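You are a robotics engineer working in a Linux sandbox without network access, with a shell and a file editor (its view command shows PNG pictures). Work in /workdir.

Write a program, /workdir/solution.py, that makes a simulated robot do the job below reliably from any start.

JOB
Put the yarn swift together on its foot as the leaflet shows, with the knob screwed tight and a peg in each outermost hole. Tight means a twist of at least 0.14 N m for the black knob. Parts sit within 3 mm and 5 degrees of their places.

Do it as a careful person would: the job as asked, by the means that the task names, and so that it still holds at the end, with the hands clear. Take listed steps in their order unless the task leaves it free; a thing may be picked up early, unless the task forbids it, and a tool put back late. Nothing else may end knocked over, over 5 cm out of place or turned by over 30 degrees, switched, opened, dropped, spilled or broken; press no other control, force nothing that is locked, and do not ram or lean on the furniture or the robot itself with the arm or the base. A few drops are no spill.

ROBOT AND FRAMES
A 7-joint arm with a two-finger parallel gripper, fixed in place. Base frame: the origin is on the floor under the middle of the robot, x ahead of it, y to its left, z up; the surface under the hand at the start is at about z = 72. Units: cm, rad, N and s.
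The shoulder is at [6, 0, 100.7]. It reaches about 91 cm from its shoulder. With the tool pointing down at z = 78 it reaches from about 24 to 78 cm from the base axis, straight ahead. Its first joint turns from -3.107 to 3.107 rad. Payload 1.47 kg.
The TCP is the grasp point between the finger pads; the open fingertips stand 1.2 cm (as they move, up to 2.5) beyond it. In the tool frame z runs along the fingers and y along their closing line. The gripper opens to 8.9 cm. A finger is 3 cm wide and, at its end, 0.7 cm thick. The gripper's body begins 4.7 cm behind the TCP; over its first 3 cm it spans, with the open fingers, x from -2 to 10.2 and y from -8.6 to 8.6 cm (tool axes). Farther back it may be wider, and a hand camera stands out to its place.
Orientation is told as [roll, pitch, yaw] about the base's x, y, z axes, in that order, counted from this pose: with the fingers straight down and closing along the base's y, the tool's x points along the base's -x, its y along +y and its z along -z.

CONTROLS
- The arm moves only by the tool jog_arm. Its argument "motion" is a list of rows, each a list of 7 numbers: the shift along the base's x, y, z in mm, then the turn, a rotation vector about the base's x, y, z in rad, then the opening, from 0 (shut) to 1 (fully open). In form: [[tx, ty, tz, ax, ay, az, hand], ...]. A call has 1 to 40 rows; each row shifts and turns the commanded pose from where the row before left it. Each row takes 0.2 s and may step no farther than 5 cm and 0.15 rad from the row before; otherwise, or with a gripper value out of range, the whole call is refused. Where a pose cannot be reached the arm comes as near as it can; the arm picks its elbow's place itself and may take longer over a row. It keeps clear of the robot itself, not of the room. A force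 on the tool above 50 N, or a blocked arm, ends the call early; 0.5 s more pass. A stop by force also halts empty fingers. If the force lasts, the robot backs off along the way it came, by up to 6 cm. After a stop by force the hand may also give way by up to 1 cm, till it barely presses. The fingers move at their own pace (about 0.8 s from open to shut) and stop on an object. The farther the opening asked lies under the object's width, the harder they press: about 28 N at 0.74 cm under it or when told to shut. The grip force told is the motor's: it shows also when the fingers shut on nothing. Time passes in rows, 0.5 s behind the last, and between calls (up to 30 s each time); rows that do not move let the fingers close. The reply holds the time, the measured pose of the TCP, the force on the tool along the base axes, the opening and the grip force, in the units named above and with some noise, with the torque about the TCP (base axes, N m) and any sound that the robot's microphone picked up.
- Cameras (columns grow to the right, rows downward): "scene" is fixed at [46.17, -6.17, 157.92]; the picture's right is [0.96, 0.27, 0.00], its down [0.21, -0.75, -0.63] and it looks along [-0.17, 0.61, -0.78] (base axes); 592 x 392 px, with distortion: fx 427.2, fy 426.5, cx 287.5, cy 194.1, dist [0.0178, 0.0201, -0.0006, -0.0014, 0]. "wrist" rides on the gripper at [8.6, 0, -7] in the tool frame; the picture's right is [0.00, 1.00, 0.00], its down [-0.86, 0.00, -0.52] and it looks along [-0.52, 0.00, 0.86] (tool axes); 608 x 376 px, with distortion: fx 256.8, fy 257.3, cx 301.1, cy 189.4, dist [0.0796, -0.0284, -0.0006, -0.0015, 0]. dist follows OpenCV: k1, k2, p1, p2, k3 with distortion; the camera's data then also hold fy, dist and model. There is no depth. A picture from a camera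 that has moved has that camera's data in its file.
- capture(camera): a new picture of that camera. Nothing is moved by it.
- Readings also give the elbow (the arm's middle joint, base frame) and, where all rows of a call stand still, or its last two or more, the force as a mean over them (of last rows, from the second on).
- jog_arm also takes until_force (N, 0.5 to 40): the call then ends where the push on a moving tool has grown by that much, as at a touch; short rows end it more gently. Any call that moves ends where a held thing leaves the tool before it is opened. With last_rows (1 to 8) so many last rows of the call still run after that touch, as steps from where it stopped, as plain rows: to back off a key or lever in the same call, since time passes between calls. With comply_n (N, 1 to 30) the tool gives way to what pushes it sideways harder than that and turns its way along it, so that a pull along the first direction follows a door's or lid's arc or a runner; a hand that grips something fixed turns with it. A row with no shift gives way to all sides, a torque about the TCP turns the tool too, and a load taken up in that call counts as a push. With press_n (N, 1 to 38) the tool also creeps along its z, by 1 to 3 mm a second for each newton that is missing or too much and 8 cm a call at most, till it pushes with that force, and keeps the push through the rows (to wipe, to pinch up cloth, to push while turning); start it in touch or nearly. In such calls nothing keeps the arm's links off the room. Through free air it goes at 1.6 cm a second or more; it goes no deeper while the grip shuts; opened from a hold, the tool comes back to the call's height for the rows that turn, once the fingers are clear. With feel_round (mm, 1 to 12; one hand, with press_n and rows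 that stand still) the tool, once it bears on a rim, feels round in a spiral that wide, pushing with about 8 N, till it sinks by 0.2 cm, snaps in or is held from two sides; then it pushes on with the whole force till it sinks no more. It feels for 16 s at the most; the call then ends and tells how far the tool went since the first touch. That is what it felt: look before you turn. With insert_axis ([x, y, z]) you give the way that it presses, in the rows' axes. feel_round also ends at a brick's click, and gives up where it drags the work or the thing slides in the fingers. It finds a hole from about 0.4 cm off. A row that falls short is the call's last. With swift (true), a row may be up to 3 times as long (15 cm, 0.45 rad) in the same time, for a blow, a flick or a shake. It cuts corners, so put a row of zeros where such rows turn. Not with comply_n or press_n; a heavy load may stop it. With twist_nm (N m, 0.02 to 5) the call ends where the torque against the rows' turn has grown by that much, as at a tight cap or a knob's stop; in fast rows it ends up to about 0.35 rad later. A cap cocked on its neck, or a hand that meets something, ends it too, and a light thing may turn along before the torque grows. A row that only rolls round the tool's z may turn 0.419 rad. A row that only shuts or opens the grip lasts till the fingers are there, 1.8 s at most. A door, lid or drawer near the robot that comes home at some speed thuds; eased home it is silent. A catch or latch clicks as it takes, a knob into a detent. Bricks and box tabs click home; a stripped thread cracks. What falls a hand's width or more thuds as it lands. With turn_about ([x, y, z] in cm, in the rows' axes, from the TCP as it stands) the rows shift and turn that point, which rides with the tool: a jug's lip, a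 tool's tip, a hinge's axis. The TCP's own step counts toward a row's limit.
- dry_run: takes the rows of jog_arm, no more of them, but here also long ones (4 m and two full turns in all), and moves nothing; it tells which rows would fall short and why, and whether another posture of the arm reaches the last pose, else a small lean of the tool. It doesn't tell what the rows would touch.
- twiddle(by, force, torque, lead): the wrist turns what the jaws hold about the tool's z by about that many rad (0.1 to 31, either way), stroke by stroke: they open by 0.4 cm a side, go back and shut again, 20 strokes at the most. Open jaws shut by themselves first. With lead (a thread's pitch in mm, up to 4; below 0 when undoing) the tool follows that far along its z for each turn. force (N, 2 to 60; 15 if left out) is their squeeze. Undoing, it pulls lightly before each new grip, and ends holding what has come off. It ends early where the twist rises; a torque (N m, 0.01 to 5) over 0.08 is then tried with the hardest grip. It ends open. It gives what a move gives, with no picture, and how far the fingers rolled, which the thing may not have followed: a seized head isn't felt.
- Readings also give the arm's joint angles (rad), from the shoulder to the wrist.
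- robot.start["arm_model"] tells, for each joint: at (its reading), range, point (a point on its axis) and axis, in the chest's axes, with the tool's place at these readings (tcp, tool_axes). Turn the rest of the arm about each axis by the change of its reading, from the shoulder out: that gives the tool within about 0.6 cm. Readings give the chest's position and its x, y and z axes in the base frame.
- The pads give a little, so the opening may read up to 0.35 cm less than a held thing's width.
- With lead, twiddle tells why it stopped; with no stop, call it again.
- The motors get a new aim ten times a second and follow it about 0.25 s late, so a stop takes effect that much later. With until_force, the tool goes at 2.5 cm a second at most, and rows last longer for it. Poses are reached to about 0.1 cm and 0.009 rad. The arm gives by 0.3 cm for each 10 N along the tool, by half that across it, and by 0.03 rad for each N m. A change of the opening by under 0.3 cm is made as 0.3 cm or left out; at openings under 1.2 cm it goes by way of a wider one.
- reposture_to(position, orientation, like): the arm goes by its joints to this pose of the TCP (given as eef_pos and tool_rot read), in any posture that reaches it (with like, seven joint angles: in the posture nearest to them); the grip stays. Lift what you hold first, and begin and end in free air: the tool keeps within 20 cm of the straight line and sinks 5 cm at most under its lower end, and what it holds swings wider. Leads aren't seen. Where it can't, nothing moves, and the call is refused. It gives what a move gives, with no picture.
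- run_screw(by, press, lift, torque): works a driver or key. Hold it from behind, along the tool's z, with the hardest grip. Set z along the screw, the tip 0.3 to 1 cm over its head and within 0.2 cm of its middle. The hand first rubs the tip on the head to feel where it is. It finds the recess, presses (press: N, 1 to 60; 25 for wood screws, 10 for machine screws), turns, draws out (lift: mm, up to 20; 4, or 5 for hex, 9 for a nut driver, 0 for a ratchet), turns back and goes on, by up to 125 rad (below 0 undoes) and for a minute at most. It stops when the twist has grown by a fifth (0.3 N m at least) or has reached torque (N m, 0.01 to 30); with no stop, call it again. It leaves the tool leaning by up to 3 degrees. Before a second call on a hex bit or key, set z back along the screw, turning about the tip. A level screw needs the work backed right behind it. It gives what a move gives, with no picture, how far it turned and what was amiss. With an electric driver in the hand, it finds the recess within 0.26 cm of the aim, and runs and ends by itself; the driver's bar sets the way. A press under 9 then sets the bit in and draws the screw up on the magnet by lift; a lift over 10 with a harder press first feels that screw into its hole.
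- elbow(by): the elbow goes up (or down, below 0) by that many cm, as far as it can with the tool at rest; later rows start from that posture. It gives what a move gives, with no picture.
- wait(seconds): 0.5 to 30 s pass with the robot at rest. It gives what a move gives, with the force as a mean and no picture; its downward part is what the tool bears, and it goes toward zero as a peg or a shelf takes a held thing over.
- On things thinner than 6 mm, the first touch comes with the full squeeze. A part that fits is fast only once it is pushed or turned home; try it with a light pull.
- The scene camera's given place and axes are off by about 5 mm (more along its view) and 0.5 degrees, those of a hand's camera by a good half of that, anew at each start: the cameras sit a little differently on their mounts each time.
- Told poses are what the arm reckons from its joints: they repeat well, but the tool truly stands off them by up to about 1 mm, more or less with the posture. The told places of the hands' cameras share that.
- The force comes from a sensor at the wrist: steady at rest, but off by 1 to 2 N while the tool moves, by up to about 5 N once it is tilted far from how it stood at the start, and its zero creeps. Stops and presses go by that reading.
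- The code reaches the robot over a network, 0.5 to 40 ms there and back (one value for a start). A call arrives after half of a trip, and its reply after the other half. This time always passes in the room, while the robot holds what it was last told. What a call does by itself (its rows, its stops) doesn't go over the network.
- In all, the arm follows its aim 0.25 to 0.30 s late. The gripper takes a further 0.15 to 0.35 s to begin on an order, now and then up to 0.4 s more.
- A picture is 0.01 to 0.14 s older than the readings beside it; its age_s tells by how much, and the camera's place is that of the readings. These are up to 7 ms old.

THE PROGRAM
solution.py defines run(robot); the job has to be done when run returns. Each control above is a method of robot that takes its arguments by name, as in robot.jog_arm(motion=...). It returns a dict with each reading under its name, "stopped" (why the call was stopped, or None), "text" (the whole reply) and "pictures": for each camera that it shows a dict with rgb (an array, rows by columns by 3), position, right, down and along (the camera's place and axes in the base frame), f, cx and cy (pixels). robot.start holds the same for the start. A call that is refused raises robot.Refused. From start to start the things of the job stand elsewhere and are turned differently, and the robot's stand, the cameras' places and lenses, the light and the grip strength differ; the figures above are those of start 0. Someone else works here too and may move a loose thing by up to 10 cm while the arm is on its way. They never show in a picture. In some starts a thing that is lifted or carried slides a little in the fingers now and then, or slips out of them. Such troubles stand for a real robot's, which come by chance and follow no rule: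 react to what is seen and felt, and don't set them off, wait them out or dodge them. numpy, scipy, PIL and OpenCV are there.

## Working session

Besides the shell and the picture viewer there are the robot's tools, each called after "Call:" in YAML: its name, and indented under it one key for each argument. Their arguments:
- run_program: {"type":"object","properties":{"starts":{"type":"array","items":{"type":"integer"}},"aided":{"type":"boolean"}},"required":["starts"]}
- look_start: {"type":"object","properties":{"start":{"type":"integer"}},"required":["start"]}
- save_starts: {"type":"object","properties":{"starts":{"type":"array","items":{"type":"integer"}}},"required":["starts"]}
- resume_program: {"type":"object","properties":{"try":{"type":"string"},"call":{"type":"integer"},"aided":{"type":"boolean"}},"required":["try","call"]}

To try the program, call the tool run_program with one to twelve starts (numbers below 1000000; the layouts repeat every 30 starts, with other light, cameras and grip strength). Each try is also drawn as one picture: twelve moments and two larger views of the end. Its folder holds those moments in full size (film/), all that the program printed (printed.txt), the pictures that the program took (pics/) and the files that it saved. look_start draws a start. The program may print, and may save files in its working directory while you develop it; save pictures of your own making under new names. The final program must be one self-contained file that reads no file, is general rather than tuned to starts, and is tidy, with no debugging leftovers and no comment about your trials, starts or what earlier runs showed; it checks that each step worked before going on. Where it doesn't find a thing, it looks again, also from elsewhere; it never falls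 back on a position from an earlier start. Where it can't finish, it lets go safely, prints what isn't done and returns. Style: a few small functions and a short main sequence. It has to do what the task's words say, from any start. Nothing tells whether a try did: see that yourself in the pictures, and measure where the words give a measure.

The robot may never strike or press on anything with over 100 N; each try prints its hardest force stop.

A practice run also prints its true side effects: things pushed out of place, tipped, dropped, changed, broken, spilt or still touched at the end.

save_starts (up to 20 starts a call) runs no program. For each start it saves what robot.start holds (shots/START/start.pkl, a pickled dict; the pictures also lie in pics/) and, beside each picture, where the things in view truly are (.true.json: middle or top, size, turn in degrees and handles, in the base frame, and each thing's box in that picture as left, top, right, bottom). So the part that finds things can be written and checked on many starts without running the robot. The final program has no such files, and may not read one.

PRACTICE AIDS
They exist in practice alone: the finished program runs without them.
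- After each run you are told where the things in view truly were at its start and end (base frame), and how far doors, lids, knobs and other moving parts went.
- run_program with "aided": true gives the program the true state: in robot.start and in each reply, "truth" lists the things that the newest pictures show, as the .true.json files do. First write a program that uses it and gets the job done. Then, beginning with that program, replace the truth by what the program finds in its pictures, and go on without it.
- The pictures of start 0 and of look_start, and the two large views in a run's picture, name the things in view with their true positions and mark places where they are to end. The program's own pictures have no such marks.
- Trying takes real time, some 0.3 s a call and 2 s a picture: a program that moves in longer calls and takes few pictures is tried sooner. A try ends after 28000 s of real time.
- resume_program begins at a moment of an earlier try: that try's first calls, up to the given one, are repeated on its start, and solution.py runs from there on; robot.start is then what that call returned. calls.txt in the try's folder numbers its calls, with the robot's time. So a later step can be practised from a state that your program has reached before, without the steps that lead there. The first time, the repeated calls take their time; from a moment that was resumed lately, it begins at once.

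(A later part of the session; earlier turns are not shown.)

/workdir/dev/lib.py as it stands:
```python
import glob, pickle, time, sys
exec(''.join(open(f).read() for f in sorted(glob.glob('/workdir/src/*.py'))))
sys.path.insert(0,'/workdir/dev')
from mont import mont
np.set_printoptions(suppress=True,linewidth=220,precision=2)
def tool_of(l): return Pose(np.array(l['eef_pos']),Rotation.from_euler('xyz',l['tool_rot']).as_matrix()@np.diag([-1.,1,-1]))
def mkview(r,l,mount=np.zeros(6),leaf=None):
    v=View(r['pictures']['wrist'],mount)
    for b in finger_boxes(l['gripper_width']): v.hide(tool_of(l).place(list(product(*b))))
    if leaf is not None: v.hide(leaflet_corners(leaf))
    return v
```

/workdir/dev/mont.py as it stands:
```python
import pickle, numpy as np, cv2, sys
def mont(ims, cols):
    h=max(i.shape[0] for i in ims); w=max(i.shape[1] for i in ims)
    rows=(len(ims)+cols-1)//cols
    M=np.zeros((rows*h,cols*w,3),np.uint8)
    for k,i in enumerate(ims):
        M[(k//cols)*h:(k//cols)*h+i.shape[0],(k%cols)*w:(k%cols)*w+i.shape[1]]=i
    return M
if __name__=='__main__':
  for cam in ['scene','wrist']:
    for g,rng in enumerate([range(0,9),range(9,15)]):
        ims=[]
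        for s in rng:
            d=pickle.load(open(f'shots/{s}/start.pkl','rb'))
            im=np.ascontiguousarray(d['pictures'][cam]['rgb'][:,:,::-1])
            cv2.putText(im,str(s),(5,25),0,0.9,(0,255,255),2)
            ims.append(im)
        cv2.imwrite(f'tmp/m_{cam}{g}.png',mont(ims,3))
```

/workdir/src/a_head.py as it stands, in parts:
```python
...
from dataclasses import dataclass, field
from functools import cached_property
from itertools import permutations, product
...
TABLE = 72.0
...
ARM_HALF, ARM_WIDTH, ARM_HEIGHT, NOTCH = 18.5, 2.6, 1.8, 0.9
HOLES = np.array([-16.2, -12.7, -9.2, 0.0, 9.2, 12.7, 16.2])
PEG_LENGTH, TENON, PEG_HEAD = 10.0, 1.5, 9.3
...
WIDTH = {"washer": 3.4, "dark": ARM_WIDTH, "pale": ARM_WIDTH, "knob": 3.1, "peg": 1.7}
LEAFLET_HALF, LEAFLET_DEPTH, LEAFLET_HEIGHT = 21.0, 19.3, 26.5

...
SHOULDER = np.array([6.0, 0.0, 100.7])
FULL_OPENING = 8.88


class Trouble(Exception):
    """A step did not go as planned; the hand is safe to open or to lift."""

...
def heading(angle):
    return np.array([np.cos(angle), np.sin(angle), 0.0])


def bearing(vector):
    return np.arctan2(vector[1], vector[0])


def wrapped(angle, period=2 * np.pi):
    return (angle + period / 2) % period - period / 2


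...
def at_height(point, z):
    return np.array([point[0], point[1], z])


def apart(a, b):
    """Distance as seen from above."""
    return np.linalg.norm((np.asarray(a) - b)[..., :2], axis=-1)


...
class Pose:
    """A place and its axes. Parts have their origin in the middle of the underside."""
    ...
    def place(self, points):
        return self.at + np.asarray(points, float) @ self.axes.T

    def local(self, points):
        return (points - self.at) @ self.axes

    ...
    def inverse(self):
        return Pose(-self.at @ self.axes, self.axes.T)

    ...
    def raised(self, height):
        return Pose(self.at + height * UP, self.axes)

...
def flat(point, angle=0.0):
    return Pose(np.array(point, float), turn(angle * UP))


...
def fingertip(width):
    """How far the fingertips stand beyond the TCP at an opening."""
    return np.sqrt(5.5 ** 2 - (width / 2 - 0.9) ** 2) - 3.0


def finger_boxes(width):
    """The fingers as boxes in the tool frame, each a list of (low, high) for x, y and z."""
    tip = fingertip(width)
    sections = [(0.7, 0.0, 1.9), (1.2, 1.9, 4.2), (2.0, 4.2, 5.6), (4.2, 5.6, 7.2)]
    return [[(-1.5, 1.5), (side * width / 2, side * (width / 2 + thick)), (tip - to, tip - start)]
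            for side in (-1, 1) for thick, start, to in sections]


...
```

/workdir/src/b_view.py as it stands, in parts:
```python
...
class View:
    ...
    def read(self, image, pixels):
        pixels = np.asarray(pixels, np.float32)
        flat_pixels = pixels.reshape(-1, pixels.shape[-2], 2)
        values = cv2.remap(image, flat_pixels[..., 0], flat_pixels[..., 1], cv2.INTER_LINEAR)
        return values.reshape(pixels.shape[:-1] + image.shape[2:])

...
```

View /workdir/tmp/a.png

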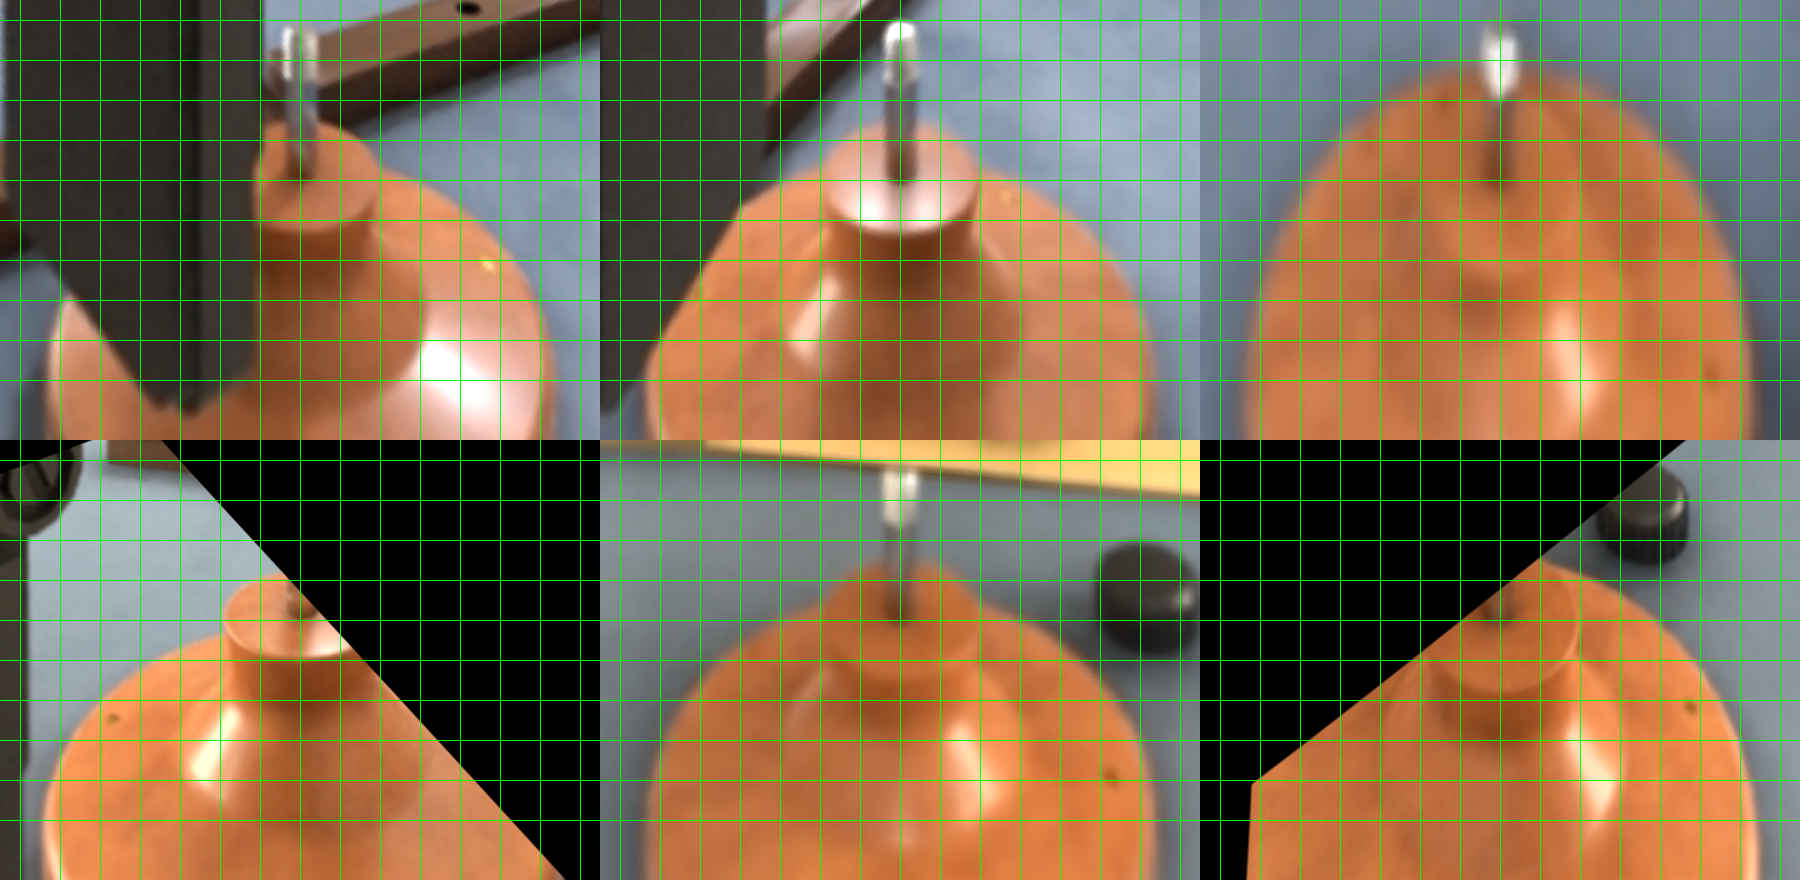

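```bash
cd /workdir && cat > src/d_plan.py <<'E'


# ------------------------------------------------------------------ room and reach

def tool(at, facing, lean=0.0, roll=0.0):
    """A pose of the TCP. The camera is on the side that it faces; lean tips the fingers that way."""
    return Pose(np.array(at, float), Rotation.from_euler("xyz", [roll, lean, facing + np.pi]).as_matrix() @ DOWNWARD)


def tool_angles(pose):
    """(facing, lean, roll), with facing counted so that the wrist never turns through its stop."""
    roll, lean, yaw = Rotation.from_matrix(pose.axes @ DOWNWARD).as_euler("xyz")
    outward = bearing(pose.at - SHOULDER)
    return np.array([outward + wrapped(yaw + np.pi - outward), lean, roll])


def wrist_twist(pose):
    return abs(tool_angles(pose)[0] - bearing(pose.at - SHOULDER))


def stretch(pose):
    """The distance that upper arm and forearm have to span."""
    along = pose.axes[:, 2]
    wrist = pose.at - 24.7 * along - SHOULDER
    return np.hypot(wrist @ along, np.linalg.norm(np.cross(wrist, along)) - 7.6)


def within_reach(pose):
    """The pose, drawn toward the shoulder as far as need be."""
    while stretch(pose) > LONGEST_STRETCH:
        pose = Pose(pose.at - 0.3 * heading(bearing(pose.at - SHOULDER)), pose.axes)
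    return pose


def between(start, end, step):
    """Poses on the straight way from start to end, a row's step apart."""
    first, last = tool_angles(start), tool_angles(end)
    count = int(max(np.linalg.norm(end.at - start.at) / step, np.linalg.norm(last - first) / 0.12)) + 1
    return [tool(start.at + t * (end.at - start.at), *(first + t * (last - first)))
            for t in np.arange(1, count + 1) / count]


# For collisions, a body is a set of upright cylinders: rows of x, y, z, radius and half height.
BULK = {
    "foot": [(0, 0, top / 2, radius, top / 2) for radius, top in ((6.3, 1.5), (5, 1.9), (3.2, 3), (2.1, 5.2), (0.5, 8.7))],
    "washer": [(0, 0, 0.25, 1.7, 0.25)],
    "knob": [(0, 0, 1.0, 1.55, 1.0)],
    "peg": [(0, 0, z, 0.88, 0.88) for z in np.linspace(0.88, 9.12, 6)],
    "block": [(0, 0, 0.5, 2.0, 1.0)],
    **dict.fromkeys(ARMS, [(x, 0, 0.9, 1.4, 0.9) for x in np.linspace(-17.3, 17.3, 29)]),
}


@cache
def hand_bulk(opening):
    """The fingers, the gripper's body with the camera, and the wrist, in the tool frame."""
    rows = []
    for thick, start, end in FINGER:
        radius = min(thick / 2, 0.75)
        for x, out, back in product(np.linspace(radius - 1.5, 1.5 - radius, 4), {radius, thick - radius},
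                                    (start + radius, end - radius)):
            rows += [(x, side * (opening / 2 + out), fingertip(opening) - back, radius, radius) for side in (-1, 1)]
    rows += [(x, y, -5.7, 1.0, 1.0) for x, y in product(np.linspace(-1, 9.2, 7), np.linspace(-4, 4, 6))]
    rows += [(x, y, -10.2, 2.5, 2.5) for x, y in product(np.linspace(-2, 8.2, 4), np.linspace(-4.2, 4.2, 4))]
    return np.array(rows + [(0, 0, z, 6.5, 6.5) for z in (-17, -25)])


@dataclass(eq=False)
class Part:
    kind: str
    pose: Pose
    fitted: bool = False

    def bulk(self, frame=Pose(np.zeros(3))):
        rows = np.array(BULK[self.kind], float)
        return np.c_[(frame @ self.pose).place(rows[:, :3]), rows[:, 3:]]


@dataclass
class Bench:
    """What is known of the things on the table."""
    foot: Pose
    leaflet: Pose = None
    parts: list = field(default_factory=list)

    def loose(self, kind):
        return [part for part in self.parts if part.kind == kind and not part.fitted]

    def fitted(self, *kinds):
        return [part for part in self.parts if part.kind in kinds and part.fitted]

    def obstacles(self, but=None):
        return np.vstack([part.bulk() for part in [Part("foot", self.foot)] + self.parts if part is not but])

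    def hand_gaps(self, pose, opening, obstacles):
        """As gaps, for the hand at a pose; the last column is the sloping leaflet."""
        rows = hand_bulk(opening)
        body = np.c_[pose.place(rows[:, :3]), rows[:, 3:]]
        beside, above = gaps(body, obstacles)
        depth, side, height = self.leaflet.local(body[:, :3]).T
        slope = np.minimum((depth + body[:, 3] + 1.0) / LEAFLET_DEPTH, 1.0) * LEAFLET_HEIGHT
        return np.c_[beside, abs(side) - body[:, 3] - LEAFLET_HALF - 1.5], np.c_[above, height - body[:, 3] / 2 - slope]


def gaps(body, obstacles):
    """How far each cylinder of a body stays beside, and above, each obstacle."""
    beside = apart(body[:, None], obstacles[:, :5]) - body[:, 3:4] - obstacles[:, 3]
    return beside, body[:, 2:3] - body[:, 4:5] - obstacles[:, 2] - obstacles[:, 4]


def lift_needed(beside, above):
    return np.max(1.2 - above[beside < 1.5], initial=0.0)


# ------------------------------------------------------------------ choosing grips

# Where the pads take a part (in its frame), how far behind the fingertips that lies, and the opening before.
HOLD = {"washer": ((0, 0, 0.25), 0.28, 4.8), "knob": ((0, 0, 1.2), 0.55, 4.6), "peg": ((0, 0, PEG_HEAD), 1.7, 2.8),
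        **dict.fromkeys(ARMS, ((-3.3, 0, 0.9), 0.65, 4.2))}
SPINS = np.radians(np.arange(0, 360, 10))


def rating(bench, pose, opening, obstacles):
    """How good a pose of the hand is: free of things, upright and easy on the wrist. Below 0 it is unfit."""
    if max(stretch(pose), stretch(pose.raised(12))) > LONGEST_STRETCH or wrist_twist(pose) > 2.3:
        return -9.0
    room = np.maximum(*bench.hand_gaps(pose, opening, obstacles)).min()
    return min(room, 1.2) * (1 - 0.7 * abs(tool_angles(pose)[1])) * (1 - 0.08 * wrist_twist(pose))


def grip_at(part, facing, lean):
    """The pose of the TCP that takes a part, with the fingertips clear of the table."""
    point, inset, _ = HOLD[part.kind]
    frame = flat(part.pose.at, facing) if part.kind in ARMS else part.pose
    axes = tool(part.pose.at, facing, lean).axes
    tips = frame.place(point) + inset * axes[:, 2]
    tips[2] = max(tips[2], TABLE + (0.12 if part.kind == "washer" else 0.22) + 1.5 * abs(np.sin(lean)))
    return Pose(tips - fingertip(WIDTH[part.kind]) * axes[:, 2], axes)


def best_seat(bench, load, seats):
    """Of a part's equal seats, the one that suits the hand best, with its rating."""
    obstacles = bench.obstacles()
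    rated = [(rating(bench, (seat @ load.pose.inverse()).raised(HOVER[load.kind]), HOLD[load.kind][2], obstacles), seat)
             for seat in seats]
    return max(rated, key=lambda pair: pair[0])


def best_grip(bench, part, seats=None):
    """(rating, facing, lean) of the best grip on a part from which one of the seats is reached."""
    obstacles = bench.obstacles(but=part)
    facings = part.pose.angle + np.array([0, np.pi]) if part.kind in ARMS else SPINS
    leans = (0.0, 0.1, 0.2) if part.kind == "washer" else np.arange(0, 0.65, 0.1)
    rated = [(rating(bench, grip_at(part, facing, lean), HOLD[part.kind][2], obstacles), facing, lean)
             for lean in leans for facing in facings]
    feasible = {}
    for score, facing, lean in sorted(rated, reverse=True):
        load = Part(part.kind, grip_at(part, facing, lean).inverse() @ part.pose)
        if seats is not None and lean not in feasible:
            feasible[lean] = best_seat(bench, load, seats)[0] > 0.2
        if score > 0.05 and feasible.get(lean, True):
            return score, facing, lean
    return -9.0, 0.0, 0.0
E
python - <<'E'
import re
p='/workdir/src/a_head.py'; s=open(p).read()
s=s.replace("from functools import cached_property","from functools import cache, cached_property")
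s=s.replace('''HOLES = np.array''','''ARMS = ("dark", "pale")
HOLES = np.array''')
s=s.replace('''LEAFLET_HALF, LEAF''','''HOVER = {"washer": 5.0, "dark": 4.2, "pale": 4.2, "knob": 2.6, "peg": 4.0}  # above the seat, for the last look
LEAFLET_HALF, LEAF''')
s=s.replace('''FULL_OPENING = 8.88
''','''FULL_OPENING = 8.88
LONGEST_STRETCH = 63.3
DOWNWARD = np.diag([-1.0, 1.0, -1.0])
FINGER = [(0.7, 0.0, 1.9), (1.2, 1.9, 4.2), (2.0, 4.2, 5.6), (4.2, 5.6, 7.2)]  # thickness, from, to behind the tip
''')
s=s.replace('''    sections = [(0.7, 0.0, 1.9), (1.2, 1.9, 4.2), (2.0, 4.2, 5.6), (4.2, 5.6, 7.2)]
''','').replace("for thick, start, to in sections]","for thick, start, to in FINGER]")
open(p,'w').write(s)
E
cat > dev/t4.py <<'E'
from lib import *
import json
Fs=pickle.load(open('data/foot.pkl','rb'))
def truebench(s):
    P,T=pickle.load(open(f'data/e{s}.pkl','rb')); g=lambda n:list(T[n].values())[-1]
    t=g('leaflet'); lf=flat(t['centre'],np.radians(t['yaw']+90)); lf=flat(at_height(lf.place([-9.65,0,0]),72),lf.angle)
    b=Bench(flat(np.r_[Fs[s],72]),lf)
    for k,n in(('washer','brass washer'),('knob','black knob'),('dark','dark swift arm'),('pale','pale swift arm'),('peg','swift peg')):
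        for t in (T[n].values() if k=='peg' else [g(n)]):
            b.parts.append(Part(k,flat(np.r_[t['centre'][:2],t['foot_top_z'][0]],np.radians(t['yaw']+90))))
    b.parts+=[Part('block',p.pose) for p in b.loose('peg')]
    return b
if __name__=='__main__':
  for s in [0,1,3,4,5,8,9,12,13,14]:
    b=truebench(s); t0=time.time()
    print(s,[(p.kind,*np.round(best_grip(b,p),2).tolist()[::2]) for p in b.parts if p.kind!='block'],round(time.time()-t0,1))
    for p in b.loose('dark')+b.loose('pale')+b.loose('washer'): b.parts.remove(p)
    o=[]
    for a in range(0,90,10):
        arms=[Part(k,flat(at_height(b.foot.at,77.7),np.radians(a)+j*np.pi/2),True) for j,k in enumerate(ARMS)]
        gap=min(gaps(x.bulk(),p.bulk())[0].min() for x in arms for p in b.loose('peg'))
        b.parts+=arms; r=best_grip(b,b.loose('knob')[0]); b.parts=b.parts[:-2]
        o.append(f'{a}: {gap:.1f} {r[0]:.2f}/{r[2]:.1f}')
    print('    ',' | '.join(o))
E
python dev/t4.py
```

```text
0 [('washer', 1.2, 0.0), ('knob', 1.2, 0.0), ('dark', 1.19, 0.0), ('pale', 0.75, 0.5), ('peg', 0.36, 0.0), ('peg', 0.38, 0.1), ('peg', 0.37, 0.1), ('peg', 0.38, 0.1)] 0.9
     0: 5.9 1.04/0.0 | 10: 8.8 1.05/0.0 | 20: 10.6 1.06/0.1 | 30: 7.7 1.06/0.0 | 40: 4.7 1.05/0.0 | 50: 1.9 0.74/0.3 | 60: 0.5 -9.00/0.0 | 70: 2.0 -9.00/0.0 | 80: 3.3 0.84/0.3
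1 [('washer', 1.19, 0.0), ('knob', 1.04, 0.0), ('dark', 1.15, 0.0), ('pale', 0.82, 0.4), ('peg', 0.3, 0.1), ('peg', 0.33, 0.1), ('peg', 0.43, 0.0), ('peg', 0.43, 0.0)] 0.6
     0: 5.5 0.11/0.5 | 10: 8.5 -9.00/0.0 | 20: 10.1 0.17/0.0 | 30: 7.2 -9.00/0.0 | 40: 4.2 -9.00/0.0 | 50: 1.5 0.16/0.6 | 60: 0.1 0.72/0.5 | 70: 1.4 0.78/0.4 | 80: 2.8 0.62/0.5
3 [('washer', 1.16, 0.0), ('knob', 1.2, 0.0), ('dark', 1.17, 0.0), ('pale', 1.16, 0.0), ('peg', 0.34, 0.1), ('peg', 0.34, 0.1), ('peg', 0.39, 0.0), ('peg', 0.42, 0.1)] 0.7
     0: -1.0 -9.00/0.0 | 10: 1.7 -9.00/0.0 | 20: 4.3 0.77/0.3 | 30: 6.8 1.12/0.0 | 40: 5.5 1.12/0.0 | 50: 3.3 1.07/0.0 | 60: 0.5 1.03/0.2 | 70: -1.5 0.94/0.3 | 80: -0.7 0.50/0.2
4 [('washer', 1.16, 0.0), ('knob', 1.19, 0.0), ('dark', 1.15, 0.0), ('pale', 1.14, 0.0), ('peg', 0.36, 0.0), ('peg', 0.37, 0.1), ('peg', 0.39, 0.0), ('peg', 0.43, 0.1)] 0.9
     0: -2.2 1.01/0.2 | 10: -1.8 0.90/0.3 | 20: -0.0 0.31/0.0 | 30: 1.9 0.28/0.0 | 40: 3.7 1.11/0.0 | 50: 2.6 1.14/0.0 | 60: 1.1 1.19/0.0 | 70: -1.1 1.10/0.1 | 80: -2.1 1.09/0.0
5 [('washer', 1.19, 0.0), ('knob', 1.19, 0.0), ('dark', 1.15, 0.0), ('pale', 0.99, 0.2), ('peg', 0.27, 0.1), ('peg', 0.29, 0.1), ('peg', 0.4, 0.1), ('peg', 0.4, 0.1)] 0.7
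     0: 3.2 0.91/0.0 | 10: 6.1 1.19/0.0 | 20: 8.3 1.19/0.0 | 30: 6.0 1.14/0.0 | 40: 3.5 1.04/0.0 | 50: 0.8 1.01/0.2 | 60: -2.0 0.82/0.3 | 70: -1.3 -9.00/0.0 | 80: 0.2 -9.00/0.0
8 [('washer', 1.18, 0.0), ('knob', 1.19, 0.0), ('dark', 0.88, 0.1), ('pale', 0.97, 0.2), ('peg', 0.32, 0.1), ('peg', 0.39, 0.1), ('peg', 0.39, 0.1), ('peg', 0.41, 0.1)] 0.7
     0: 3.4 1.19/0.0 | 10: 6.1 1.17/0.0 | 20: 9.1 1.19/0.0 | 30: 9.5 1.19/0.0 | 40: 6.7 1.19/0.0 | 50: 3.7 1.19/0.0 | 60: 0.8 1.19/0.0 | 70: -0.3 1.19/0.0 | 80: 1.6 1.19/0.0
9 [('washer', 1.19, 0.0), ('knob', 1.2, 0.0), ('dark', 1.14, 0.0), ('pale', 1.05, 0.1), ('peg', 0.36, 0.1), ('peg', 0.33, 0.0), ('peg', 0.36, 0.1), ('peg', 0.36, 0.1)] 0.9
     0: 4.1 0.85/0.0 | 10: 7.1 0.70/0.0 | 20: 10.0 0.46/0.1 | 30: 7.7 0.75/0.0 | 40: 4.9 0.83/0.0 | 50: 1.9 -9.00/0.0 | 60: -0.9 -9.00/0.0 | 70: 0.1 -9.00/0.0 | 80: 1.6 -9.00/0.0
12 [('washer', 1.2, 0.0), ('knob', 0.77, 0.5), ('dark', 1.15, 0.0), ('pale', 0.66, 0.6), ('peg', 0.34, 0.0), ('peg', 0.39, 0.0), ('peg', 0.38, 0.0), ('peg', 0.41, 0.0)] 0.8
     0: 3.6 0.77/0.5 | 10: 6.5 0.75/0.5 | 20: 9.5 0.59/0.0 | 30: 8.2 -9.00/0.0 | 40: 5.5 0.42/0.0 | 50: 2.6 0.43/0.5 | 60: -0.4 0.77/0.5 | 70: -0.7 0.77/0.5 | 80: 1.2 0.77/0.5
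13 [('washer', 1.16, 0.0), ('knob', 1.19, 0.0), ('dark', 1.16, 0.0), ('pale', 1.17, 0.0), ('peg', 0.37, 0.0), ('peg', 0.41, 0.1), ('peg', 0.38, 0.1), ('peg', 0.41, 0.1)] 0.8
     0: 0.2 0.30/0.0 | 10: 2.5 -9.00/0.0 | 20: 4.6 0.30/0.0 | 30: 4.6 1.17/0.0 | 40: 2.7 1.19/0.0 | 50: 0.7 1.13/0.0 | 60: -2.0 1.08/0.0 | 70: -1.2 1.03/0.0 | 80: -2.1 -9.00/0.0
14 [('washer', 1.17, 0.0), ('knob', 1.03, 0.0), ('dark', 1.17, 0.0), ('pale', 1.17, 0.0), ('peg', 0.27, 0.3), ('peg', 0.3, 0.2), ('peg', 0.34, 0.1), ('peg', 0.39, 0.1)] 0.5
     0: 2.3 0.27/0.0 | 10: 4.4 -9.00/0.0 | 20: 7.2 0.25/0.0 | 30: 10.2 0.65/0.4 | 40: 9.1 0.87/0.3 | 50: 6.3 0.85/0.3 | 60: 3.3 0.55/0.4 | 70: 0.5 0.24/0.0 | 80: -0.2 -9.00/0.0
```

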